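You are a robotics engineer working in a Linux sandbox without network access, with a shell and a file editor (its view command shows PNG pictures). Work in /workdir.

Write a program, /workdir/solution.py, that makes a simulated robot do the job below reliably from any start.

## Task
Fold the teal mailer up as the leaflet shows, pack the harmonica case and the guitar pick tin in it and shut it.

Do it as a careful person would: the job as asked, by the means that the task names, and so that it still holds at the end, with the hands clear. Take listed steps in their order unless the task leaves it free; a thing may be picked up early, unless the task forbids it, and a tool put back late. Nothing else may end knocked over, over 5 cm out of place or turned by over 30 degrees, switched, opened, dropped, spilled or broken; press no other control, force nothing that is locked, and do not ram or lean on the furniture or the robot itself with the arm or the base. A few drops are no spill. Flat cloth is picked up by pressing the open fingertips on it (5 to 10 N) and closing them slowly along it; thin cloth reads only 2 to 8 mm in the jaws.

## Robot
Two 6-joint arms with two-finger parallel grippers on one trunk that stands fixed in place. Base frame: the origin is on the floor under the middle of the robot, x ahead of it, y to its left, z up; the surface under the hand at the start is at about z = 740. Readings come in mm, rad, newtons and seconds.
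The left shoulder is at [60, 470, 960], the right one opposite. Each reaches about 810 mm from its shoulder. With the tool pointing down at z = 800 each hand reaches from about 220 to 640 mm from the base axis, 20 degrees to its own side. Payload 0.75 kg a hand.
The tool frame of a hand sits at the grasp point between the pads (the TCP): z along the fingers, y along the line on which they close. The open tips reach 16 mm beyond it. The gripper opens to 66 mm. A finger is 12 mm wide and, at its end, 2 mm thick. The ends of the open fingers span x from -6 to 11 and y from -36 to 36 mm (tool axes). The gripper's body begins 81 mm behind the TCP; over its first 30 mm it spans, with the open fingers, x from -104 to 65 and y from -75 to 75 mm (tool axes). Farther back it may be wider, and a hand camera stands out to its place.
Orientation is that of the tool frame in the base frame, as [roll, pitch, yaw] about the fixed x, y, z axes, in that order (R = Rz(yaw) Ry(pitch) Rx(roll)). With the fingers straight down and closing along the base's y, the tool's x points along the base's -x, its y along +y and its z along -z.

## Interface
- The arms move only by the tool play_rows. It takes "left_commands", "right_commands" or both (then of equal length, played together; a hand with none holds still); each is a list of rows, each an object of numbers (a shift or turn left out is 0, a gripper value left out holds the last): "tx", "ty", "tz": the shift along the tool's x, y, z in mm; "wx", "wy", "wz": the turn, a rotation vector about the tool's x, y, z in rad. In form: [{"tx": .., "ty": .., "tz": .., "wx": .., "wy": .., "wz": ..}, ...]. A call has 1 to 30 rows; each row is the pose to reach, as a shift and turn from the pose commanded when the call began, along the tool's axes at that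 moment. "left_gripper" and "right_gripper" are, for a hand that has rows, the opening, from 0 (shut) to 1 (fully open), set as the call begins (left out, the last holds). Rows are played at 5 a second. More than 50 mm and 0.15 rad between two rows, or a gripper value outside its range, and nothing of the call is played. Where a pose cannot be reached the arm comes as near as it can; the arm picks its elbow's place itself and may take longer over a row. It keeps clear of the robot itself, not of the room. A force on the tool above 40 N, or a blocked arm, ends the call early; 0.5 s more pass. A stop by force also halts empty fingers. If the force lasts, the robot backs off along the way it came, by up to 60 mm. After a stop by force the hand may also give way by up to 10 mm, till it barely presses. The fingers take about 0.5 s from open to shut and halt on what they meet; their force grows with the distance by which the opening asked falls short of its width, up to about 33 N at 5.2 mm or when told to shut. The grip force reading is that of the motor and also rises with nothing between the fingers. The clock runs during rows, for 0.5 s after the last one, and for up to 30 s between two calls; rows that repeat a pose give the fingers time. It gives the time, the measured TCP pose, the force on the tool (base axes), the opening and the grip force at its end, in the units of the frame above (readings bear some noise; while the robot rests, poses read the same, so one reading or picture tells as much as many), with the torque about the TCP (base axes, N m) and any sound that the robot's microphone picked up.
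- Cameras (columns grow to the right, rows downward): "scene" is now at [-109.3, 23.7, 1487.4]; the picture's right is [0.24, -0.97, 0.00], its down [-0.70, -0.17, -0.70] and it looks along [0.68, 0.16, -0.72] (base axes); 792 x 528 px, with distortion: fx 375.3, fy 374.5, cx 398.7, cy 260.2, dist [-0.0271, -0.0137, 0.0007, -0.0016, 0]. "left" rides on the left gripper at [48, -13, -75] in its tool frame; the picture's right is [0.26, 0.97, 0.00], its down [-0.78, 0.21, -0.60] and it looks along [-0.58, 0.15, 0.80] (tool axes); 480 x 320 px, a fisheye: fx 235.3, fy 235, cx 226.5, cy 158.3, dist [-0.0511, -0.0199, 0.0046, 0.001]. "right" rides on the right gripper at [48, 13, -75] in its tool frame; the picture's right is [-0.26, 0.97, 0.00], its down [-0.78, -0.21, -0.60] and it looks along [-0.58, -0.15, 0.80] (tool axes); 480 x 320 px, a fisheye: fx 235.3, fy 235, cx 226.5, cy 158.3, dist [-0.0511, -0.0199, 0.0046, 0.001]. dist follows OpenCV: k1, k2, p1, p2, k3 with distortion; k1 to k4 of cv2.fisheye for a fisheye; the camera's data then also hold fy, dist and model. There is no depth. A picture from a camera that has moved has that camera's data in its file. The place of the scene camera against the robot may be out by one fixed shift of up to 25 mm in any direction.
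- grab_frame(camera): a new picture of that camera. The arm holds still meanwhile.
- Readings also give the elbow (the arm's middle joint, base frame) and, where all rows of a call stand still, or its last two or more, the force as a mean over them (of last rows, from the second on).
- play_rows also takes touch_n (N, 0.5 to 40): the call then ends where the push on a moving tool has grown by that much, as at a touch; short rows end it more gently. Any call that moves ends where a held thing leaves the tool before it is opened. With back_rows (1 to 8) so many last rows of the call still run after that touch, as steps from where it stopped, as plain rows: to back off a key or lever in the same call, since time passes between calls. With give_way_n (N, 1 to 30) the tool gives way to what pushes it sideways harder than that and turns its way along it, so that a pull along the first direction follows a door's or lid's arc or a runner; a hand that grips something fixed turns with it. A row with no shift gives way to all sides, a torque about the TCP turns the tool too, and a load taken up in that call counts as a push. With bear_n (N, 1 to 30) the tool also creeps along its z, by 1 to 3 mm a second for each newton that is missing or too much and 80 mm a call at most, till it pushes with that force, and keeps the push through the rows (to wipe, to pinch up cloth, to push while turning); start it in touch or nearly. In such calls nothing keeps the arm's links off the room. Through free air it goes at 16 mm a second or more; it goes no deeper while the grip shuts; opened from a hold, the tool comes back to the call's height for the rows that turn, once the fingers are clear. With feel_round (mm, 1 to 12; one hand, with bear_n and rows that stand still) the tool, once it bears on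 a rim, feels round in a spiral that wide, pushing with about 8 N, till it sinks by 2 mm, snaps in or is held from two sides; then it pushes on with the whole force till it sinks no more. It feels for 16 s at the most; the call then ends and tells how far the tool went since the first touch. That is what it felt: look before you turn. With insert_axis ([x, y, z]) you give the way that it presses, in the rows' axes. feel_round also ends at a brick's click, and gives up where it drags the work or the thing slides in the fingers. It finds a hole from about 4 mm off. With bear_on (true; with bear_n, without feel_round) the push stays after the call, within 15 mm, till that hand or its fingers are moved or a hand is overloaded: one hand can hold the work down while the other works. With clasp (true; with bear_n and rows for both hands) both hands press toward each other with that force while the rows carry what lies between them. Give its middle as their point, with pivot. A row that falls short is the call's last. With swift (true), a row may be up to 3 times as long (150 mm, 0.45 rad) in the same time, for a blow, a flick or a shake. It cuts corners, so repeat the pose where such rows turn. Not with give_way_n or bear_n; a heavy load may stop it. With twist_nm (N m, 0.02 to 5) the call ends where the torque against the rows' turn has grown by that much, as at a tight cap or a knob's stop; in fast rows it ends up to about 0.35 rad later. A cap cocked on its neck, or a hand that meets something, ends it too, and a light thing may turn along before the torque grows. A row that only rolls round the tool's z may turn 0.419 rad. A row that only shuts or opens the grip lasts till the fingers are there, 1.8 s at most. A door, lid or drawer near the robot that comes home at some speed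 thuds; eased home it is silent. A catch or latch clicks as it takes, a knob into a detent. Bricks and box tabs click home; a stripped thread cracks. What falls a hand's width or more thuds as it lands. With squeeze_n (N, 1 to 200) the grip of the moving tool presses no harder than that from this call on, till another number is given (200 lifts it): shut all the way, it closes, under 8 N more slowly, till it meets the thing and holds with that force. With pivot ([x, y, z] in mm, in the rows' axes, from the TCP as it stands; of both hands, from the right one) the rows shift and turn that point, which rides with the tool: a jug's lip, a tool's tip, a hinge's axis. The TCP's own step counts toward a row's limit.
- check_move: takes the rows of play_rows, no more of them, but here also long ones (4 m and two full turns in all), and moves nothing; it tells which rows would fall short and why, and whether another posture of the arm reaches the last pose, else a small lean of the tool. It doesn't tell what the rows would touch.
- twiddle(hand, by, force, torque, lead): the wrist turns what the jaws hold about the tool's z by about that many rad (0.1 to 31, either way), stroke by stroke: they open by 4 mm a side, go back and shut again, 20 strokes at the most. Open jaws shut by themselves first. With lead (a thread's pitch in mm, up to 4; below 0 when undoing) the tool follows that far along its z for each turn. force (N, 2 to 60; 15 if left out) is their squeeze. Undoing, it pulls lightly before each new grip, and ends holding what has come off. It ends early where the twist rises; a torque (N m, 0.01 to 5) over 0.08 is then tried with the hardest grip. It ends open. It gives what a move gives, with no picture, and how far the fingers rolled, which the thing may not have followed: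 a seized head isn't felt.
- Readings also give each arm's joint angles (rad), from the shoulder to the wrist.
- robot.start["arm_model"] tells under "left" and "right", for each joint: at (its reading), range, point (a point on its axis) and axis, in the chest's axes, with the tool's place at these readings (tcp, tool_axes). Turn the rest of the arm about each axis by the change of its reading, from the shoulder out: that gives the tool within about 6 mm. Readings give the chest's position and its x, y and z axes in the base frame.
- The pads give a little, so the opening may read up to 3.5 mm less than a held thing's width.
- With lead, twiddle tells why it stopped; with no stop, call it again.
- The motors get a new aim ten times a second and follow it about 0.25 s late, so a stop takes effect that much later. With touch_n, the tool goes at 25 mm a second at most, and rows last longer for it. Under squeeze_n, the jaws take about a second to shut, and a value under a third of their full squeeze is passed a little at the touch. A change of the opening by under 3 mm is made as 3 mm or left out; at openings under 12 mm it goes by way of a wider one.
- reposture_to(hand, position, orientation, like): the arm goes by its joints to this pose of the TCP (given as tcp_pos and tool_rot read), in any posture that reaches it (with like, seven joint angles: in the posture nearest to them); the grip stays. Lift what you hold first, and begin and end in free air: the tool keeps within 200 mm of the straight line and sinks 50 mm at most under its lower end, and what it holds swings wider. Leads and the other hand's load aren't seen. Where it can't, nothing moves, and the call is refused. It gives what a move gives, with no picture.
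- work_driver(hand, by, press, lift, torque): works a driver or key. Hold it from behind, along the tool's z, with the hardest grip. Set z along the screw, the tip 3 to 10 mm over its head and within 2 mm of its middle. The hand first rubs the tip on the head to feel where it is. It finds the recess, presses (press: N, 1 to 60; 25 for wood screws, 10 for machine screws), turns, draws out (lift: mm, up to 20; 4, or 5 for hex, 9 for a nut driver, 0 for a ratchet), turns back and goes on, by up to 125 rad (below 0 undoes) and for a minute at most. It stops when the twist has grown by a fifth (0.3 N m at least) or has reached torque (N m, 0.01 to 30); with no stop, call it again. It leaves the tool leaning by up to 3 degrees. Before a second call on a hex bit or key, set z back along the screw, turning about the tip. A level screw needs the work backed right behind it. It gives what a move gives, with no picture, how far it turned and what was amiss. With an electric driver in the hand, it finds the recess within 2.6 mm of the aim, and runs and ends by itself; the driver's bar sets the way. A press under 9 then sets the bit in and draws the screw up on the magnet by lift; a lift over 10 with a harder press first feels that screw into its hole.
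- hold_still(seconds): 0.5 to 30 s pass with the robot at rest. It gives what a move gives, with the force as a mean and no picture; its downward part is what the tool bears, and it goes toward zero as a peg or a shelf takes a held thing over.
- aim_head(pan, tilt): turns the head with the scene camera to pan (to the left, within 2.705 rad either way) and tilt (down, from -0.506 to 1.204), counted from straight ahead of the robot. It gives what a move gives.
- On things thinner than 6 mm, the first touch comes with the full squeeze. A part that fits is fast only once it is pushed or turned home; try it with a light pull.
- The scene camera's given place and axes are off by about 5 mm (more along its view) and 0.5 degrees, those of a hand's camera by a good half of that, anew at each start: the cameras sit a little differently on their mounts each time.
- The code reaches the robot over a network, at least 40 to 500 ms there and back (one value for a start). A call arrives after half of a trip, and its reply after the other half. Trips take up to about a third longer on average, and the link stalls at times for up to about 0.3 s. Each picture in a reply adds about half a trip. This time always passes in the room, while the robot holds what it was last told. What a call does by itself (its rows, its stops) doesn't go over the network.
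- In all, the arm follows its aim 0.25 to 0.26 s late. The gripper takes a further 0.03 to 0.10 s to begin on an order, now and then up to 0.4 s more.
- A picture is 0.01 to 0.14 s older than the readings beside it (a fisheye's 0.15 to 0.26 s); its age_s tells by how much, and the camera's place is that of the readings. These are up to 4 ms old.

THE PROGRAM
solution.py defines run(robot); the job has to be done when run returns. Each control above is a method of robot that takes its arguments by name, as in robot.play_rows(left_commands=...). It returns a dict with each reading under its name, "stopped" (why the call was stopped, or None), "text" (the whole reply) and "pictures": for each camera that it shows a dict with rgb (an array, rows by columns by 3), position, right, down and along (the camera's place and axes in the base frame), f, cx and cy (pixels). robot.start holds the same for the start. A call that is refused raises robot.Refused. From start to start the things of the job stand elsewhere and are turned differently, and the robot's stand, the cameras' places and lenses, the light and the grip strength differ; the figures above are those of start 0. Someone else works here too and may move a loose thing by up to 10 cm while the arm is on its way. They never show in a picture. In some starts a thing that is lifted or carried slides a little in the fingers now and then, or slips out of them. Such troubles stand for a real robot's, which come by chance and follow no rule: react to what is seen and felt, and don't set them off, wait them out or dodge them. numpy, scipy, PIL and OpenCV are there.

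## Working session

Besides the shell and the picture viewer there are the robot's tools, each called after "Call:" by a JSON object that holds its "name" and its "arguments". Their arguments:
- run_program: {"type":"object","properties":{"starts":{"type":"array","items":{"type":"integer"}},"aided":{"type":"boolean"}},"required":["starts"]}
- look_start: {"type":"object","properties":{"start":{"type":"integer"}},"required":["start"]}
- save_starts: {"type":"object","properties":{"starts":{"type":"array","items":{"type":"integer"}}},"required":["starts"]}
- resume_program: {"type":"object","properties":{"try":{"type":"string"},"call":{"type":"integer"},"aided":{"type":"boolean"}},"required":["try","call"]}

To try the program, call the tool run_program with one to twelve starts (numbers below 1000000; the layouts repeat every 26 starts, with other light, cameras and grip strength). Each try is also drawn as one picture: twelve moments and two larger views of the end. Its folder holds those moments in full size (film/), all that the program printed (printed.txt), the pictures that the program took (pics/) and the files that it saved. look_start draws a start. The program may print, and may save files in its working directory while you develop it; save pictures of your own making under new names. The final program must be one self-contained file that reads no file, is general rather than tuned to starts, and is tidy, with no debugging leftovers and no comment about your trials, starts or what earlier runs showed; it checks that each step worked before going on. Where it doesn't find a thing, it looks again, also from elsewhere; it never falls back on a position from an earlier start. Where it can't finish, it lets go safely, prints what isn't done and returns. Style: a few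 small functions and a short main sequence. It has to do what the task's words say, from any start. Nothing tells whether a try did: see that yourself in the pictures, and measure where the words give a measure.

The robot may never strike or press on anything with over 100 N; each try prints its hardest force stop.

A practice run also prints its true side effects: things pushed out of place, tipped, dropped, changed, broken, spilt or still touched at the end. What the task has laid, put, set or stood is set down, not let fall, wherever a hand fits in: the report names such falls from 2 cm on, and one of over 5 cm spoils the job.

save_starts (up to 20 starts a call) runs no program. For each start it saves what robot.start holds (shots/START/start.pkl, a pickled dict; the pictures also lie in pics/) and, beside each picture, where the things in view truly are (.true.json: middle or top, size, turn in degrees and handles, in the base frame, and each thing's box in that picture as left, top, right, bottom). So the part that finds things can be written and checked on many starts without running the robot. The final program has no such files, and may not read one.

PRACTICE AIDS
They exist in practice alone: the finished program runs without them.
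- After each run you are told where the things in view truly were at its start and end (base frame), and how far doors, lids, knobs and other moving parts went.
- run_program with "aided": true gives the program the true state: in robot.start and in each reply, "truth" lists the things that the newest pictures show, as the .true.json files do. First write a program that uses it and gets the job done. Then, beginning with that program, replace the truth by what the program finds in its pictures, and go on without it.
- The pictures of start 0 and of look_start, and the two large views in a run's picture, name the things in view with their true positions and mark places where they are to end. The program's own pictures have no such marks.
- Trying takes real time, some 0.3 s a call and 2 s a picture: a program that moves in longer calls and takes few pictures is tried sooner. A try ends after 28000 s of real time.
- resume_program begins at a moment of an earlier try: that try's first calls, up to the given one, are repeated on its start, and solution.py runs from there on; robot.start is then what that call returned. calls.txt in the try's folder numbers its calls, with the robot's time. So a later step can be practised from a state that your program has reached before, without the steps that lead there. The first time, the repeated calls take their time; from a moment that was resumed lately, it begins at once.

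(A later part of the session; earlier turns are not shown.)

```bash
cd /workdir && cat f/g_main.py f/z_dev.py; cat build res rep tr hist
```

```text
# ---------------------------------------------------------------- the job

def attempt(job, name, step, *arguments):
    """Do a step, up to three times; after a mishap, withdraw and look at the mailer anew."""
    for tries in range(3):
        try:
            if tries and step is not survey:
                job.look(*NAMES[1:])
            step(*arguments)
            return True
        except (Mishap, job.robot.Refused) as mishap:
            print(f"{name}: {mishap}")
            job.withdraw()
    return False


def run(robot):
    job = Job(robot)
    left, right = job.hands.values()
    plan = [("find the mailer", survey, job),
            ("move the harmonica case aside", park, left, "harmonica case"),
            ("move the pick tin aside", park, right, "guitar pick tin"),
            ("fold the back wall", fold_back, job),
            ("fold the front wall", fold_front, job),
            *[(f"fold the {hand.name} {wall} ear", fold_ear, hand, wall) for hand in (left, right) for wall in ("back", "front")],
            ("raise the right side", raise_side, right),
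            ("raise the left side", raise_side, left),
            ("fold the side walls", fold_sides, job),
            ("fold the tuck flap", fold_flap, left),
            ("fold the left wing", fold_wing, left),
            ("fold the right wing", fold_wing, right),
            ("pack the pick tin", pack, right, "guitar pick tin"),
            ("push the pick tin forward", push_forward, right, "guitar pick tin"),
            ("pack the harmonica case", pack, left, "harmonica case"),
            ("tuck the wings in", tuck_wings, job),
            ("tuck the flap in", tuck_flap, job),
            ("press the lid shut", press_lid, job)]
    while plan and attempt(job, *plan[0]):
        plan.pop(0)
    print("Not done: " + ", ".join(step[0] for step in plan) if plan else "The mailer is packed and shut.")

# ======== development only
import pickle, traceback
np.set_printoptions(suppress=True,linewidth=220,precision=1)
TN={'back':'back wall','front':'front wall','lid':'lid','flap':'tuck flap'}
for _h in SIDE: TN.update({_h+' outer':_h+' outer wall',_h+' top':_h+' wall top',_h+' inner':_h+' inner wall',_h+' wing':_h+' lid wing',_h+' front ear':_h+' front ear',_h+' back ear':_h+' back ear'})
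LOG=[];DEV=dict(step='',job=None,truth=None,t=0)
class Stop(BaseException): pass
def snap(job): return dict(t=DEV['t'],step=DEV['step'],place=job.place.copy(),angles=dict(job.angles),arms={n:dict(tool=a.tool,aim=a.aim,push=a.push,width=a.width,joints=a.joints,offsets=a.offsets,measured=a.measured) for n,a in job.arms.items()})
class Proxy:
    def __init__(s,r): s.r=r
    def __getattr__(s,k):
        f=getattr(s.r,k)
        if k in('start','Refused'): return f
        def g(**a):
            try: r=f(**a)
            except s.r.Refused as e: LOG.append(dict(kind='note',text='REFUSED %s %s'%(k,e),t=DEV['t']));raise
            DEV['t']=r.get('time_s',DEV['t'])
            if k=='grab_frame':
                DEV['truth']=r.get('truth');DEV['n']=DEV.get('n',0)+1
                LOG.append(dict(snap(DEV['job']),kind='pic',cam=a['camera'],data=dict(r['pictures'][a['camera']],rgb=cv2.imencode('.png',r['pictures'][a['camera']]['rgb'])[1]),truth=r.get('truth'),err=DEV['job'].camera_errors[a['camera']]))
            return r
        return g
def wrap(o,name):
    def deco(f):
        old=getattr(o,name);setattr(o,name,lambda *a,**k:f(old,*a,**k))
    return deco
@wrap(Job,'take')
def _(old,job,reply,*a):
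    try: old(job,reply,*a)
    finally:
        st=[f for f in traceback.extract_stack() if f.filename==__file__ and f.name in globals() and f.name not in('run','attempt','_')]
        LOG.append(dict(snap(job),kind='move',where='%s:%d'%(st[-1].name,st[-1].lineno-globals()[st[-1].name].__code__.co_firstlineno) if st else '',reply={k:v for k,v in reply.items() if k not in('pictures','truth')}))
        if DEV['step'].startswith(TRACE): job.robot.grab_frame(camera='scene')
@wrap(Job,'look')
def _(old,job,*d):
    before=snap(job);ok=False
    try: old(job,*d);ok=True
    finally: LOG.append(dict(snap(job),kind='look',before=before,doubt=d,ok=ok,holder=job.holder))
@wrap(Job,'__init__')
def _(old,job,robot): old(job,robot);DEV['job']=job
_attempt=attempt;_run=run
def attempt(job,name,step,*a):
    global RESUME
    if RESUME:
        if not name.startswith(RESUME['step']): return True
        job.place=np.array(RESUME['place']);job.angles=RESUME['angles'];job.camera_errors={k:np.array(v) for k,v in RESUME['err'].items()}
        for n,arm in job.arms.items(): arm.offsets=np.array(RESUME['offsets'][n])
        DEV['step']='resume';job.wait(.5);job.both.relax();RESUME=None
        for h in job.hands.values():
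            if h.tip()[2]<100: h.back_off(100)
            h.home()
        job.look()
    DEV['step']=name
    def once(*a):
        try: step(*a)
        except Exception as e:
            LOG.append(dict(kind='note',text='MISHAP %s: %r'%(name,e),t=DEV['t']));DEV['bad']=DEV.get('bad',0)+1
            if DEV['bad']>MISHAPS: job.robot.grab_frame(camera='scene');raise Stop
            raise
    ok=_attempt(job,name,step if step is survey else once,*a)
    if name.startswith(LAST): EXTRA(job);raise Stop
    return ok
def run(robot):
    try: _run(Proxy(robot))
    except Stop: pass
    except Exception: LOG.append(dict(kind='note',text=traceback.format_exc(),t=DEV['t']));print(traceback.format_exc()[-600:])
    finally: pickle.dump(LOG,open('log.pkl','wb'))
RESUME=None;TRACE=('-',);LAST='-';MISHAPS=5;EXTRA=lambda job:0
__file__=run.__code__.co_filename
#!/bin/bash
# ./build [python settings]  -> dev build ; ./build final -> final build
cd /workdir
if [ "$1" == final ]; then cat f/[a-g]_*.py > solution.py; else (cat f/*.py; echo -e "$1") > solution.py; fi
python3 -m py_compile solution.py
#!/usr/bin/env python3
"./res RUN 'step prefix' 'settings' : dev build that resumes at the beginning of that step; prints the call number"
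import sys,subprocess,re;sys.path.insert(0,'/workdir')
from vt import *
r='/workdir/runs/'+sys.argv[1];L=pickle.load(open(r+'/log.pkl','rb'));i=[e.get('step','').startswith(sys.argv[2]) for e in L].index(True)
e=[x for x in L[:i] if 'place' in x][-1];err={x['cam']:x['err'].tolist() for x in L[:i] if x['kind']=='pic'}
R=dict(step=sys.argv[4] if len(sys.argv)>4 else sys.argv[2],place=e['place'].tolist(),angles={k:float(v) for k,v in e['angles'].items()},err={k:err[k] for k in['scene',*SIDE]},offsets={n:a['offsets'].tolist() for n,a in e['arms'].items()})
subprocess.run(['/workdir/build','RESUME=%r\n%s'%(R,sys.argv[3])]);print('t',e['t'])
print(*[l[:70] for l in open(r+'/calls.txt') if any(abs(float(x)-e['t'])<.8 for x in re.findall(r'(\d+\.\d+) s',l)[:1])],sep='\n')
#!/usr/bin/env python3
"./rep RUN [step prefix for detail] ; RUN like 040 or 040_start3"
import sys;sys.path.insert(0,'/workdir')
from vt import *
short=lambda k:''.join(w[0] for w in k.split()) if ' ' in k else k[:2].upper()
def main(pat,det):
  for r in sorted(glob.glob('/workdir/runs/%s'%(pat if '_' in pat else pat+'*'))):
    L=pickle.load(open(r+'/log.pkl','rb'));print('==',r[14:],'t=%.0f'%L[-1]['t']);TA={};step=None;tp=None;shown={};worst=np.zeros(3)
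    def changed():
        s=' '.join('%s %.0f'%(short(k),v) for k,v in TA.items() if abs(v-shown.get(k,0))>2.5);shown.update({k:v for k,v in TA.items() if abs(v-shown.get(k,0))>2.5});return s
    for i,e in enumerate(L):
        if e['kind']=='note': print('  !! %.0f'%e['t'],e['text'][-330:]);continue
        d=det and e['step'].startswith(det)
        if e['kind']=='pic':
            if e['truth']:
                TA.update(tangles(e['truth']));p=tplace(e['truth']);tp=tp if p is None else p
                if d and L[i-1]['kind']=='move' and p is not None:
                    t=[t for t in e['truth'] if t['name']=='teal mailer'][0]['tilt'];print('          ',dp(tp,e['place']).round(),'tilt %d'%t if t else '',changed())
        elif e['kind']=='look':
            now={}
            for x in L[i-3:i]:
                if x['kind']=='pic' and x['truth']: now.update(tangles(x['truth']))
            if tp is None: TA.update(e['angles']);err=np.zeros(3)
            else: err=dp(e['place'],tp)
            bad=' '.join('%s %.0f(%.0f)'%(short(k),e['angles'][k],v) for k,v in now.items() if abs(e['angles'][k]-v)>(12 if k.endswith(('top','inner')) else 6));c=changed()
            if (d or not det) and (c or bad or d or np.abs(err-worst).max()>2.5): print('%4.0f %-22s'%(e['t'],e['step'].replace('the ','')),'%.0f %.0f %.0f'%(*e['place'][:2],np.degrees(e['place'][2])),'e%.0f,%.0f,%.0f'%tuple(err),'|',c,'| SEEN '+bad if bad else '','' if e['ok'] else 'LOST');worst=err
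        elif d:
            B=on_table(*e['place']);prev=[x for x in L[:i] if x['kind']=='move'][-1:] or [e];s=''
            for h,a in e['arms'].items():
                b=prev[0]['arms'][h]
                if np.abs(a['aim']-b['aim']).max()>1e-6 or abs(a['width']-b['width'])>1 or np.abs(a['push']-b['push']).max()>.1:
                    m=[1,SIDE[h],1];f=lambda v:','.join('%.0f'%x for x in v)
                    s+=' %s %s lag %s F %s w%.1f'%(h[0],f(apply(inv(B)@a['tool'],TIP)*m),f((apply(a['aim'],TIP)-apply(a['tool'],TIP))@B[:3,:3]*m),f(np.array(e['reply'][h+'_contact_force'])@B[:3,:3]*m),a['width'])
            x=[l for l in e['reply']['text'].split('\n') if l and not l.startswith(('left_','right_','chest','head','time_s','stop','left j','right j'))]
            print('  %4.0f %-14s'%(e['t'],e['where']),s,*x)
main(sys.argv[1],tuple(sys.argv[2:]))
#!/bin/bash
# ./tr RUN 'step prefix' 'regex on where' : compact trace
./rep "$1" "$2" | awk '/^ +\[/{printf " %s",$0;next}{printf "\n%s",$0}' | sed 's/  */ /g;s/\. /,/g;s/\.\]/]/' | grep -E "==|!!|${3:-.}" | cut -c1-210
#!/usr/bin/env python3
"./hist RUN crease... : true angle over time"
import sys;sys.path.insert(0,'/workdir')
from vt import *
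for r in sorted(glob.glob('/workdir/runs/%s'%(sys.argv[1] if '_' in sys.argv[1] else sys.argv[1]+'*'))):
  L=pickle.load(open(r+'/log.pkl','rb'))
  for k in sys.argv[2:]:
    s='';last=0
    for e in L:
      if e['kind']=='pic' and e['truth']:
        a=tangles(e['truth']).get(k)
        if a is not None and abs(a-last)>.35: s+=' %d:%.1f'%(e['t'],a);last=a
    print(r[14:],k,s)
```

```bash
cd /workdir && cat f/c_vision.py; cat vt.py; cat ed.py
```

```text
# ---------------------------------------------------------------- seeing

class View:
    """A picture, balanced on the robot's grey, with its camera's lens and place."""

    def __init__(self, picture):
        self.lens = picture
        self.place = pose(Rotation.from_matrix(np.c_[picture["right"], picture["down"], picture["along"]]).as_matrix(),
                          picture["position"])
        rgb = cv2.GaussianBlur(picture["rgb"].astype(np.float32), (0, 0), 0.6) + 6
        low = rgb[-len(rgb) // 3::2, ::2].reshape(-1, 3)
        low = low[(low.min(1) > 20) & (low.max(1) < 1.4 * low.min(1))]
        grey = np.median(low[low[:, 1] <= np.percentile(low[:, 1], 60)], 0)
        self.rgb = rgb * (grey.mean() / grey)
        red, cyan = self.rgb[..., 0], self.rgb[..., 1:].mean(-1)
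        teal = np.log(cyan / red)
        not_robot = (teal < -0.12) | (red > 1.8 * grey.mean())
        self.maps = np.dstack([cyan - red, teal, not_robot]).astype(np.float32)

    def project(self, points):
        """Pixels of points given in the camera's frame; far off the picture where the lens doesn't see them."""
        x, y, z = np.moveaxis(points, -1, 0)
        k, r = self.lens["dist"], np.hypot(x, y) + 1e-9
        angle = np.arctan2(r, z)
        if self.lens["model"] == "fisheye":
            scale = angle * np.polyval([*k[::-1], 1], angle**2) / r
            a, b = x * scale, y * scale
        else:
            x, y, r2 = x / z, y / z, (r / z)**2
            scale = np.polyval([k[4], k[1], k[0], 1], r2)
            a = x * scale + 2 * k[2] * x * y + k[3] * (r2 + 2 * x * x)
            b = y * scale + 2 * k[3] * x * y + k[2] * (r2 + 2 * y * y)
        a = a + 9 * (angle > 1.1)
        return np.stack([self.lens["f"] * a + self.lens["cx"], self.lens["fy"] * b + self.lens["cy"]], -1)

    def sample(self, image, points):
        """The image's values at a 2-D array of base-frame points."""
        return cv2.remap(image, self.project(apply(inv(self.place), points)).astype(np.float32), None, cv2.INTER_LINEAR)

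    def edges(self, T, frames, reach):
        """Match the mailer (T: its frame in the camera's) to teal's edges within `reach` mm of its outline.

        Gives the samples found, their points, edge pixels and normals,
        and for every sample a verdict: 1 where teal fades as it should, -1 where it plainly doesn't, else 0.
        """
        which, points, away = OUTLINE.seen_from(frames, inv(T)[:3, 3])
        along = np.cross(OUTLINE.outward[which], [0, 0, 1])
        at, beyond, ahead = (self.project(apply(T, OUTLINE.place(frames, which, points + d))) for d in (0, away, along))
        normal = unit(ahead - at) @ [[0, 1], [-1, 0]]
        scale = (normal * (beyond - at)).sum(1)[:, None]
        normal, reach = normal * np.sign(scale), np.clip(reach * np.abs(scale), 1.5, 1.2 * reach)
        offsets = np.arange(-reach.max() - 3, reach.max() + 3.5, 0.5)
        lines = (at[:, None] + normal[:, None] * offsets.clip(-reach - 2.5, reach + 2.5)[..., None]).astype(np.float32)
        chroma, teal, not_robot = np.moveaxis(cv2.remap(self.maps, lines, None, cv2.INTER_LINEAR), -1, 0)
        edge = (teal[:, :-10] > 0.4) & (teal[:, :-10] - teal[:, 7:-3] > 0.3) & (not_robot[:, 7:-3] + not_robot[:, 10:] > 0.5)
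        drop = (chroma[:, 3:-7] - chroma[:, 7:-3]) / (np.abs(chroma[:, :-10]) + 20)
        strength = edge * np.minimum(drop, 0.6 + 0.1 * drop) * (1 - 0.6 * (offsets[5:-5] / reach)**2)
        strength[np.abs(offsets[5:-5]) > reach] = 0
        found = strength.max(1) > 0.1
        first = strength.argmax(1)[found]
        profile = np.minimum.accumulate(np.take_along_axis(chroma[found], first[:, None] + np.arange(11), 1), 1)
        level = (profile[:, :1] + np.maximum(profile[:, -1:], profile[:, -1:] / 2)) / 2
        crossing = offsets[first] + 0.5 * np.clip((profile[:, :-1] - level) / (1e-6 - np.diff(profile)), 0, 1).sum(1)
        fades = (teal.max(1) > 0.4) & (teal.clip(0.1) < 0.7 * np.maximum.accumulate(teal, 1)).any(1)
        verdicts = np.zeros(len(OUTLINE.cut))
        verdicts[which] = np.where(fades, 1, -1) * (((teal < 0.25) & (not_robot < 0.5)).mean(1) < 0.3)
        return which[found], points[found], at[found] + normal[found] * crossing[:, None], normal[found], verdicts


def fit_edges(views, model, x, sigma, reaches):
    """Adjust x, trusted to sigma, until model(x) = (mailer frame in each camera, crease angles) fits the views."""
    def misfit(z):
        places, angles = model(x + z * sigma)
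        frames = folded(angles)
        return np.concatenate([((view.project(apply(T, OUTLINE.place(frames, which, points))) - pixels) * normals).sum(1)
                               for view, T, (which, points, pixels, normals, _) in zip(views, places, matches)])

    z = np.zeros(len(x))
    for reach in reaches:
        places, angles = model(x + z * sigma)
        matches = [view.edges(T, folded(angles), reach) for view, T in zip(views, places)]
        error = misfit(z)
        J = np.stack([(misfit(z + 0.01 * e) - error) / 0.01 for e in np.eye(len(z))], 1)
        J[np.abs(J).max(1) > 1000] = 0
        step, spread = np.zeros(len(z)), 0.4 + reach / 10
        for width in (4, 2, 1, 1):
            weighted = J.T / ((2 * spread)**2 + (2 * (error + J @ step) / width)**2)
            step = -np.linalg.solve(weighted @ J + np.eye(len(z)), weighted @ error + z)
        z += step
    return x + z * sigma


def support(views, place, angles, samples=True):
    """How many of these outline samples the views confirm, and how many they contradict."""
    verdicts = np.array([view.edges(inv(view.place) @ on_table(*place), folded(angles), 3.5)[-1] for view in views]) * samples
    return np.array([(verdicts > 0).sum(), (verdicts < 0).sum()])


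def search_mailer(view, angles, yaw):
    """Its rough place (x, y, yaw): where on the table its shape covers the most teal."""
    inner = np.flatnonzero(OUTLINE.panel_at(OUTLINE.points - 5 * OUTLINE.outward) == OUTLINE.panel)[::3]
    points = OUTLINE.place(folded(angles), inner, (OUTLINE.points - 5 * OUTLINE.outward)[inner])
    is_teal = (view.maps[..., 1] > 0.4) & (np.abs(np.log(view.rgb[..., 1] / view.rgb[..., 2])) < 0.2)
    evidence = cv2.GaussianBlur(np.where(is_teal, 1, -view.maps[..., 2]).astype(np.float32), (0, 0), 2)
    best = np.array([380, 0, yaw])
    for span in ([220, 300, 1.3], [30, 30, 0.2]):
        grid = np.linspace(best - span, best + span, 21)
        shifts = np.array([(x, y, TABLE) for x in grid[:, 0] for y in grid[:, 1]])
        scores = [view.sample(evidence, shifts[:, None] + points @ about("z", a).T).mean(1) for a in grid[:, 2]]
        a, xy = np.unravel_index(np.argmax(scores), np.shape(scores))
        best = np.r_[shifts[xy, :2], grid[a, 2]]
    return best


def fit_mailer(views, place, angles, reaches):
    """Its exact place and crease angles, from rough ones."""
    def model(x):
        return [inv(view.place) @ on_table(*x[:3]) for view in views], dict(zip(NAMES[1:], x[3:]))

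    guess = [angles[name] for name in NAMES[1:]]
    doubt = [0 if is_locked(angles, name) else 1 if abs(angles[name]) < 3 else 8 for name in NAMES[1:]]
    x = fit_edges(views, model, np.r_[place, guess], np.r_[15, 15, 0.1, doubt], reaches)
    return x[:3], model(x)[1]


def scan_crease(views, place, angles, name, doubtful):
    """The angle of one crease: the expected one, unless the views clearly support another."""
    panels = [index for index, panel in enumerate(NAMES) if name in (panel, PANELS[panel][0])]
    samples = OUTLINE.cut & np.isin(OUTLINE.panel, panels)
    if is_locked(angles, name) or not doubtful and support(views, place, angles, samples) @ [1, -1] > -5:
        return angles[name]
    best = max([angles[name], *range(-60, 115, 6)],
               key=lambda a: support(views, place, {**angles, name: a}, samples) @ [1, -0.5] - min(9, abs(a - angles[name]) / 3))
    return max([angles[name], best], key=lambda a: support(views, place, {**angles, name: a}) @ [1, -1])


def track_mailer(views, place, angles, doubtful):
    """Its place and crease angles now, from the expected ones."""
    place, angles = fit_mailer(views, fit_mailer(views, place, angles, (22, 18, 14, 10, 7))[0], angles, (9, 6, 4, 3))
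    for side in SIDE:
        if angles[side + " inner"] + angles[side + " top"] > 80:
            angles = max((with_side(angles, side, state) for state in (LOCKED, SPRUNG)),
                         key=lambda option: support(views, place, option) @ [1, -1])
    for name in dict.fromkeys([*doubtful, *NAMES[1:]]):
        angles[name] = scan_crease(views, place, angles, name, name in doubtful)
    return fit_mailer(views, place, angles, (6, 4, 3))


def fit_robot(scene, shots, place):
    """Joint offsets, camera errors and the flat blank's place, from shots (hand, joint angles, view) of it."""
    def model(x):
        blank, arms = on_table(*x[:3]), dict(zip(SIDE, x[9:].reshape(2, 2, 6)))
        cameras = [moved(forward(SIDE[hand], q + arms[hand][0])[0] @ mount, arms[hand][1])
                   for (hand, q, _), mount in zip(shots, mounts)]
        return [inv(C) @ blank for C in [moved(scene.place, x[3:9])] + cameras], {}

    mounts = [inv(forward(SIDE[hand], q)[0]) @ view.place for hand, q, view in shots]
    arm = [0.008, 0.008, 0.008, 0.025, 0.025, 0.025, 2.5, 2.5, 2.5, 0.004, 0.004, 0.004]
    sigma = np.array([20, 20, 0.05] + [12] * 3 + [0.008] * 3 + arm * 2)
    x = fit_edges([scene] + [view for _, _, view in shots], model, np.r_[place, np.zeros(30)], sigma,
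                  (50, 35, 20, 12, 7, 4, 3))
    arms = dict(zip(SIDE, x[9:].reshape(2, 2, 6)))
    return x[:3], {hand: arms[hand][0] for hand in SIDE}, {"scene": x[3:9], **{hand: arms[hand][1] for hand in SIDE}}


def is_red(r, g, b):
    return r > 1.5 * g


def is_yellow(r, g, b):
    return (g > 1.75 * b) & (r < 1.3 * g)


ITEMS = {"harmonica case": (is_red, (108, 40, 22)), "guitar pick tin": (is_yellow, (72, 46, 18))}


def find_item(view, name, floor=TABLE):
    """The item's place (x, y, yaw of its long side), or None: a patch of its colour that has its footprint."""
    coloured, (length, width, height) = ITEMS[name]
    mask = coloured(*np.moveaxis(view.rgb, -1, 0)).astype(np.uint8)
    for patch in cv2.findContours(cv2.morphologyEx(mask, cv2.MORPH_CLOSE, np.ones((3, 3))),
                                  cv2.RETR_EXTERNAL, cv2.CHAIN_APPROX_SIMPLE)[0]:
        cv2.fillPoly(mask, [patch], 1)
    cells = np.dstack(np.meshgrid(np.arange(120, 680), np.arange(-650, 650), floor))
    footprint = np.minimum(*(view.sample(mask.astype(np.float32), cells + [0, 0, z]) for z in (2, height))) > 0.5
    matches = []
    for patch in cv2.findContours(footprint.astype(np.uint8), cv2.RETR_EXTERNAL, cv2.CHAIN_APPROX_SIMPLE)[0]:
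        (x, y), sides, degrees = cv2.minAreaRect(patch)
        misfit = max(abs(max(sides) - length), abs(min(sides) - width))
        if misfit < 10 and cv2.contourArea(patch) > 0.65 * length * width:
            matches.append((misfit, x + 120, y - 650, np.radians(degrees + 90 * (sides[0] < sides[1]))))
    return np.array(min(matches)[1:]) if matches else None


def free_depth(view):
    """How far ahead the table is clear in the middle, up to the white leaflet."""
    ahead = np.arange(480, 800, 4)
    rgb = view.sample(view.rgb, np.dstack(np.meshgrid(ahead, np.arange(-90, 91, 6), TABLE)))
    white = (rgb.max(-1) < 1.25 * rgb.min(-1)) & (rgb.min(-1) > np.median(rgb[:, :20, 1]))
    return min(ahead[white.sum(0) > 4], default=ahead[-1])


import pickle,json,sys,time,glob
for f in('a_kin','b_model','c_vision'): exec(open(f'/workdir/f/{f}.py').read())
np.set_printoptions(suppress=True,linewidth=220,precision=1)
TN={'back':'back wall','front':'front wall','lid':'lid','flap':'tuck flap'}
for _h in SIDE: TN.update({_h+' outer':_h+' outer wall',_h+' top':_h+' wall top',_h+' inner':_h+' inner wall',_h+' wing':_h+' lid wing',_h+' front ear':_h+' front ear',_h+' back ear':_h+' back ear'})
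def tplace(T,name='teal mailer'):
    m=[t for t in T if t['name']==name]
    return np.r_[m[0]['centre'][:2],np.radians(m[0]['yaw']+90)] if m else None
def tangles(T): return {k:t['now'] for t in T for k,n in TN.items() if t['name']=='teal mailer '+n}
def dp(a,b,per=360): d=a-b;d[2]=(np.degrees(d[2])+per/2)%per-per/2;return d
def draw(view,place,angles,z=3,crop=None):
    T=inv(view.place)@on_table(*place);fr=folded(angles);im=cv2.resize(view.lens['rgb'],None,fx=z,fy=z,interpolation=cv2.INTER_CUBIC)
    w,p,_=OUTLINE.seen_from(fr,inv(T)[:3,3]);m=view.edges(T,fr,3.5);Q=view.project(apply(T,OUTLINE.place(fr,w,p)))
    for i,x in zip(w,Q): cv2.circle(im,tuple(map(int,((x+.5)*z).clip(-9,9999))),2 if z>2 else 1,(255,255,0) if i in m[0] else (255,0,0) if i in m[4] else (0,0,255),-1)
    if crop:
        c=view.project(apply(T,[40,0,30]))*z;x,y=np.clip(c-np.array(crop)/2,0,np.array(im.shape[1::-1])-crop).astype(int);im=im[y:y+crop[1],x:x+crop[0]]
    return im
def sheet(ims,n=3):
    ims=list(ims)+[ims[0]*0]*(-len(ims)%n);cv2.imwrite('/workdir/v/a.png',np.vstack([np.hstack(ims[i:i+n]) for i in range(0,len(ims),n)])[...,::-1])
FLAT=dict.fromkeys(NAMES[1:],0)
def looks(run):
    "(look entry, views, true place, true angles) for each look of a run"
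    L=pickle.load(open('/workdir/runs/%s/log.pkl'%run,'rb'));TA=dict(FLAT);tp=None
    for i,e in enumerate(L):
        if e['kind']=='pic' and e['truth']:
            TA.update(tangles(e['truth']));p=tplace(e['truth']);tp=tp if p is None else p
        if e['kind']=='look':
            P=[]
            for x in L[i-1::-1]:
                if x['kind']!='pic' or x['cam'] in [p['cam'] for p in P]: break
                P.insert(0,x)
            yield e,(lambda P=P:[mkview(x) for x in P]),tp,dict(TA)
def mkview(x):
    v=View(dict(x['data'],rgb=cv2.imdecode(x['data']['rgb'],1)));c=x['cam'];v.cam=c
    if c in SIDE: v.place=x['arms'][c]['tool']@inv(x['arms'][c]['measured'])@v.place
    v.place=moved(v.place,x['err']);v.arms=x['arms'];return v
def ed(f,*pairs):
    f='/workdir/f/'+f+'.py';s=open(f).read()
    for a,b in zip(pairs[::2],pairs[1::2]):
        if '…' in a:
            x,y=a.split('…');assert s.count(x)==1,(x,s.count(x));i=s.index(x);j=s.index(y,i+len(x));s=s[:i]+b+s[j:]
        else:
            assert s.count(a)==1,(a,s.count(a));s=s.replace(a,b)
    open(f,'w').write(s)
```

```bash
cd /workdir && ./tr 045_start5 'fold the side' ; ./tr 046_start9 'fold the side'; ./tr 045_start2 'fold the side' | head -24
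```

```text
== 045_start5 t=862
 594 fold_sides:7 r -1,14,6 lag -0,0,-0 F -1,-0,7 w0.0 [4,1,0] 
 597 fold_sides:7 r -47,47,184 lag -1,-1,-0 F -0,-0,-4 w0.0 [3,1,0] 
 600 fold_sides:7 r -65,236,141 lag -0,1,-1 F 3,-2,-2 w0.0 [3,1,0] 
 602 fold_sides:7 r -65,238,141 lag -0,-1,-1 F 0,-1,-1 w65.9 [3,1,0] 
 602 fold side walls 415 6 -5 e-4,-0,-0 | | SEEN li 20(6) lt 5(19) 
 605 fold_sides:9 l -103,212,141 lag -2,-1,-1 F 4,-0,-2 w54.8 r -63,238,141 lag -1,-1,-1 F 2,-0,-2 w54.8 [4,0,0] 
 607 fold_sides:10 l -10,213,85 lag -0,0,-0 F -4,-0,2 w54.8 [4,0,0] 
 609 fold_sides:10 r -11,214,84 lag 1,-1,1 F -2,-0,1 w54.8 [4,0,0] 
 611 fold_sides:11 l -10,189,66 lag 0,-1,1 F -3,1,2 w54.8 r -12,188,66 lag 2,1,1 F -2,1,2 w54.8 [4,0,0] 
 614 fold_sides:12 l -13,80,73 lag 4,5,-2 F 0,2,-3 w54.8 r -14,82,74 lag 4,2,-2 F -0,2,-3 w54.8 [5,1,0] li 10 ri 19 lt 32 rt 21 lo 91 ro 91
 619 fold_sides:13 l -15,65,40 lag 6,3,5 F -1,1,3 w55.1 r -16,69,38 lag 7,-1,7 F -2,3,1 w54.8 [5,0,0] li 34 ri 41 lt 83 rt 83 lbe 96 rbe 94
 621 fold_sides:14 l -17,74,36 lag 9,5,6 F 1,-1,2 w32.2 r -16,78,34 lag 8,2,7 F 0,-1,1 w31.8 [4,0,1] li 56 ri 58 lt 88 rt 89 rfe 93 lbe 92 rbe 89
 623 fold_sides:15 l -11,74,21 lag 3,3,1 F -3,4,2 w30.3 r -11,76,20 lag 3,1,2 F -2,4,3 w32.2 [ 7,-1,0] li 66 ri 64 lfe 92
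 626 fold_sides:16 l -8,86,21 lag -0,-2,1 F -3,5,4 w8.5 r -8,85,21 lag 0,-1,2 F -2,5,2 w8.5 [10,0,0] li 109 ri 110 lt 71 rt 70 rfe 90
 627 fold_sides:17 [10,0,0] 
 630 fold_sides:18 l -7,85,20 lag -1,-1,-2 F -5,6,17 w8.9 r -8,85,19 lag -0,-1,-2 F -5,7,19 w8.9 heard: click, click, click, click [10,0,0] li 100 ri 100 lt 80 rt 80 BA 88
 634 fold_sides:21 [10,0,0] 
 636 fold_sides:22 [10,0,0] 
 640 fold_sides:23 l -7,86,14 lag -1,-2,3 F -2,3,4 w9.2 r -8,85,13 lag -0,-1,4 F -1,2,-1 w9.2 [10,0,0] 
 641 fold_sides:24 l -7,86,14 lag -1,-2,3 F -2,2,1 w20.4 r -8,85,13 lag 0,-1,4 F -0,1,-0 w20.4 [10,0,0] 
 643 fold_sides:25 l -8,77,27 lag -1,0,-1 F 5,-5,-2 w36.3 r -8,77,27 lag -0,0,-0 F 3,-5,-4 w36.3 [10,0,0] 
 645 fold_sides:26 l -8,70,55 lag -1,0,-0 F 5,-4,-3 w55.1 r -9,70,55 lag 0,1,-0 F 4,-5,-2 w55.1 [10,0,0] 
 650 fold_sides:27 l -10,189,67 lag -0,-0,0 F 3,-1,-4 w55.1 r -10,188,67 lag -0,1,0 F 2,-0,-3 w55.1 [10,0,0] 
 652 fold_sides:28 l -104,211,141 lag -0,-0,-1 F 3,-2,-1 w55.1 [10,0,0] 
 654 fold_sides:28 r -63,237,141 lag -1,1,-1 F 3,-1,-1 w55.1 [10,0,0] 
 656 fold_sides:28 l -106,212,140 lag 1,-1,0 F 3,-1,-2 w65.9 r -63,237,140 lag -0,0,-0 F 3,-1,-3 w65.9 [10,0,0] 
 656 fold side walls 422 5 -5 e-3,-1,-0 | 
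 !! 807 MISHAP pack the pick tin: Mishap("the guitar pick tin isn't seen in the mailer")
 !! 862 MISHAP pack the pick tin: Mishap("the guitar pick tin isn't in the fingers")
== 046_start9 t=668
 598 fold_sides:7 r 2,11,4 lag -1,1,0 F -3,3,5 w0.0 [-2,-1,-1] 
 600 fold_sides:7 r -46,45,183 lag 1,-1,-0 F -1,-1,-3 w0.0 [-2,-1,-1] 
 602 fold_sides:7 r -78,226,140 lag -1,-0,0 F 4,-1,-1 w0.0 [-2,-1,-1] 
 604 fold_sides:7 r -77,226,140 lag -1,-1,0 F 3,-1,-1 w66.0 [-2,-1,-1] 
 604 fold side walls 412 1 -1 e2,3,1 | 
 606 fold_sides:9 l -87,223,140 lag 1,-0,0 F 4,-1,-1 w54.6 r -76,228,140 lag -1,-1,0 F 3,-1,-2 w55.1 [-2,-3,-1] 
 608 fold_sides:10 l -10,212,86 lag -0,1,-1 F -2,0,2 w54.6 [-2,-3,-1] 
 609 fold_sides:10 r -10,213,85 lag -0,0,-0 F -2,1,2 w55.1 [-2,-3,-1] 
 610 fold_sides:11 l -10,188,67 lag -0,1,0 F -2,1,2 w54.6 r -9,188,67 lag -1,0,0 F -2,1,2 w55.1 [-2,-3,-1] 
 613 fold_sides:12 l -13,80,74 lag 4,4,-2 F -0,2,-3 w54.6 r -15,82,71 lag 5,2,0 F -0,2,-3 w54.9 [-2,-7,0] ri 14 rt 31 li 11 lt 26 ro 91 lo 91
 616 fold_sides:13 l -14,68,42 lag 6,1,3 F -1,2,4 w54.9 r -15,68,40 lag 7,0,6 F -2,2,3 w55.1 [-1,-6,-1] ri 28 rt 89 li 31 lt 89
 618 fold_sides:14 l -17,77,36 lag 9,2,5 F -2,2,3 w32.0 r -17,78,36 lag 9,1,6 F -2,2,2 w33.3 [-1,-4,-1] lfe 90 ri 53 rt 92 rbe 89 li 53 lt 92 rfe 90 lbe 90
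 620 fold_sides:16 l -11,74,9 lag 3,4,-2 F -3,4,3 w32.2 r -11,75,8 lag 2,3,-0 F -3,4,2 w30.9 [ 2,-3,-1] ri 66 li 65
 622 fold_sides:17 l -11,85,11 lag 2,-1,1 F 3,-6,-4 w8.6 r -10,86,9 lag 2,-2,2 F 2,-4,-3 w8.6 [ 2,-4,-1] ri 110 rt 70 li 109 lt 71
 624 fold_sides:21 [ 2,-4,-1] 
 625 fold_sides:22 l -15,85,9 lag 7,-1,3 F 3,-6,1 w9.1 r -13,85,8 lag 5,-1,4 F 1,-5,4 w9.1 [-1,-4,0] 
 629 fold_sides:23 [-1,-4,0] 
 630 fold_sides:24 l -13,85,11 lag 5,-1,1 F 5,-6,-3 w9.1 r -12,85,8 lag 4,-1,3 F 2,-4,-2 w9.1 [-0,-4,-1] 
 633 fold_sides:16 l -12,74,7 lag 4,4,1 F -4,4,2 w32.0 r -12,75,6 lag 4,4,2 F -3,4,2 w32.0 [-0,-4,0] 
 635 fold_sides:17 l -9,85,12 lag 1,-1,-0 F 2,-2,0 w9.6 r -9,85,10 lag 1,-1,1 F 4,-3,0 w10.4 [-0,-4,0] 
 636 fold_sides:21 r -9,85,10 lag 1,-1,1 F 4,-5,2 w9.1 [-0,-4,0] 
 637 fold_sides:22 l -11,85,12 lag 3,-1,-0 F 7,-8,4 w8.8 r -11,85,10 lag 3,-1,1 F 5,-7,5 w9.1 [-2,-3,0] 
 641 fold_sides:23 [-2,-3,0] 
 643 fold_sides:24 l -13,86,12 lag 5,-2,-0 F -1,0,0 w8.8 r -12,84,10 lag 4,-0,2 F -0,-3,-0 w9.1 [-3,-3,0] 
 645 fold_sides:16 l -12,75,7 lag 4,3,1 F -3,4,1 w32.0 r -13,74,7 lag 4,4,1 F -3,4,2 w32.0 [-4,-3,0] 
 647 fold_sides:17 l -10,85,11 lag 2,-1,0 F 2,-3,-0 w9.4 r -10,85,10 lag 2,-1,1 F 2,-5,0 w9.4 [-3,-3,0] 
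 648 fold_sides:21 [-3,-3,0] 
 650 fold_sides:22 l -11,85,11 lag 3,-1,1 F 4,-5,3 w8.8 r -10,85,10 lag 2,-1,2 F 4,-7,4 w8.8 [-4,-3,0] 
 653 fold_sides:23 [-4,-3,0] 
 655 fold_sides:24 l -12,85,11 lag 4,-1,1 F 1,-3,1 w8.8 r -11,85,10 lag 3,-1,2 F 3,-6,0 w8.8 [-4,-3,0] 
 656 fold_sides:29 l -11,85,11 lag 3,-1,1 F 2,-3,-2 w20.0 r -10,86,11 lag 2,-2,1 F 1,-2,-3 w20.0 [-4,-4,0] ri 104 li 104
 657 fold_sides:30 l -11,75,27 lag 3,3,-0 F 4,-4,-2 w35.9 r -9,75,26 lag 1,2,1 F 3,-4,-2 w36.1 [-5,-5,0] ri 82 rt 66 li 84 lt 68 ro 87 lo 88
 659 fold_sides:31 l -8,72,55 lag -1,-1,0 F 4,-4,-2 w55.1 r -7,72,53 lag -2,-1,2 F 3,-2,-2 w55.1 [-7,-4,0] tilt 4 ri 66 rt 54 li 66 lt 54 ro 79 lo 79
 663 fold_sides:32 l -11,188,67 lag 1,1,-0 F 4,-1,-4 w55.1 r -11,188,67 lag 1,0,0 F 2,-1,-4 w55.1 [-14,-3,0] ro 51 lo 51
 665 fold_sides:33 l -86,223,141 lag -1,-0,-1 F 3,-1,-2 w55.1 [-14,-3,0] 
 666 fold_sides:33 r -77,228,140 lag -0,-1,0 F 3,-1,-2 w55.1 [-14,-3,0] 
 668 fold_sides:33 l -87,223,140 lag 1,-1,-0 F 4,-0,-1 w66.0 r -77,228,140 lag -0,-1,0 F 3,-0,-1 w66.0 [-14,-3,0] 
 668 fold side walls 401 1 -1 e3,3,0 | 
 !! 668 MISHAP fold the side walls: Mishap('the left inner stands at 62 degrees')
== 045_start2 t=595
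 520 fold_sides:7 r -0,14,2 lag -1,1,0 F -3,4,4 w0.0 [ 0,4,-1] 
 522 fold_sides:7 r -47,45,183 lag 1,1,-2 F 2,-2,-2 w0.0 [ 0,3,-1] lt 18
 524 fold_sides:7 r -66,225,141 lag -0,1,-1 F 3,-1,-2 w0.0 [ 0,3,-1] 
 525 fold_sides:7 r -65,226,141 lag -1,-0,-1 F 2,-1,-2 w65.6 [ 0,3,-1] 
 525 fold side walls 407 -2 -4 e-1,-2,0 | | SEEN li 19(6) rfe 89(97) lfe 109(98) 
 527 fold_sides:9 l -92,221,141 lag 0,0,-1 F 4,-1,-1 w54.7 r -62,228,141 lag -2,-0,-1 F 2,-1,-2 w54.6 [ 1,2,-0] 
 528 fold_sides:10 l -10,214,84 lag 0,-0,0 F -3,-0,1 w54.7 [ 1,2,-0] 
 530 fold_sides:10 r -10,214,85 lag 0,-0,0 F -2,2,1 w54.6 [ 1,2,-0] 
 531 fold_sides:11 l -12,188,66 lag 2,0,0 F -2,-1,1 w54.7 r -12,187,67 lag 2,1,-0 F -2,1,2 w54.6 [ 1,2,-0] 
 534 fold_sides:12 l -14,78,73 lag 4,6,-2 F -0,2,-4 w54.7 r -13,80,74 lag 4,4,-2 F -0,2,-3 w54.6 [1,0,1] ro 91 rt 31 ri 9 lt 28 lo 91 li 9
 538 fold_sides:13 l -16,64,40 lag 7,5,5 F 0,0,2 w54.8 r -14,67,40 lag 6,1,5 F 0,0,3 w54.6 [2,0,1] rt 93 ri 21 lt 93 li 24
 539 fold_sides:14 l -18,74,35 lag 0,0,0 F 0,-1,2 w32.1 r -15,77,36 lag 0,-0,0 F 0,0,2 w32.1 [-0,2,1] rbe 90 rt 98 ri 44 lbe 91 rfe 90 lfe 93 lt 98 li 46
 !! 539 MISHAP fold the side walls: Mishap('stopped in row 3 (left hand): the held thing left the tool; the commanded pose is now the measured one')
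 540 l -18,74,35 lag -0,0,0 F 1,-1,1 w42.2 [-0,2,1] li 40
 541 l -27,91,131 lag -3,2,-8 F 3,-3,-1 w42.0 [-0,1,1] lfe 89 lt 53 lo 51 li 20
 544 l -91,221,141 lag -1,1,-1 F 3,-0,-0 w42.0 [-0,1,1] 
 545 l -90,223,140 lag -1,-1,-0 F 4,-1,-2 w66.0 [-0,1,1] 
 546 r -15,76,36 lag 0,0,-0 F 1,-1,-0 w42.2 [-0,1,1] ri 36
 547 r -24,90,135 lag -2,5,-12 F 3,-3,-1 w42.2 [-1,7,2] ro 51 rt 57 ri 22
 549 r -64,227,140 lag 0,-0,-0 F 4,-3,-2 w42.2 [-1,7,2] 
 550 r -63,228,140 lag -1,-1,0 F 3,-1,-2 w66.0 [-1,7,2] 
 550 fold side walls 406 3 -2 e-0,-2,0 | | SEEN lfe 114(89) rfe 79(90) 
 550 fold side walls 406 4 -2 e-0,-1,0 | | SEEN lfe 114(89) rfe 77(90) 
```

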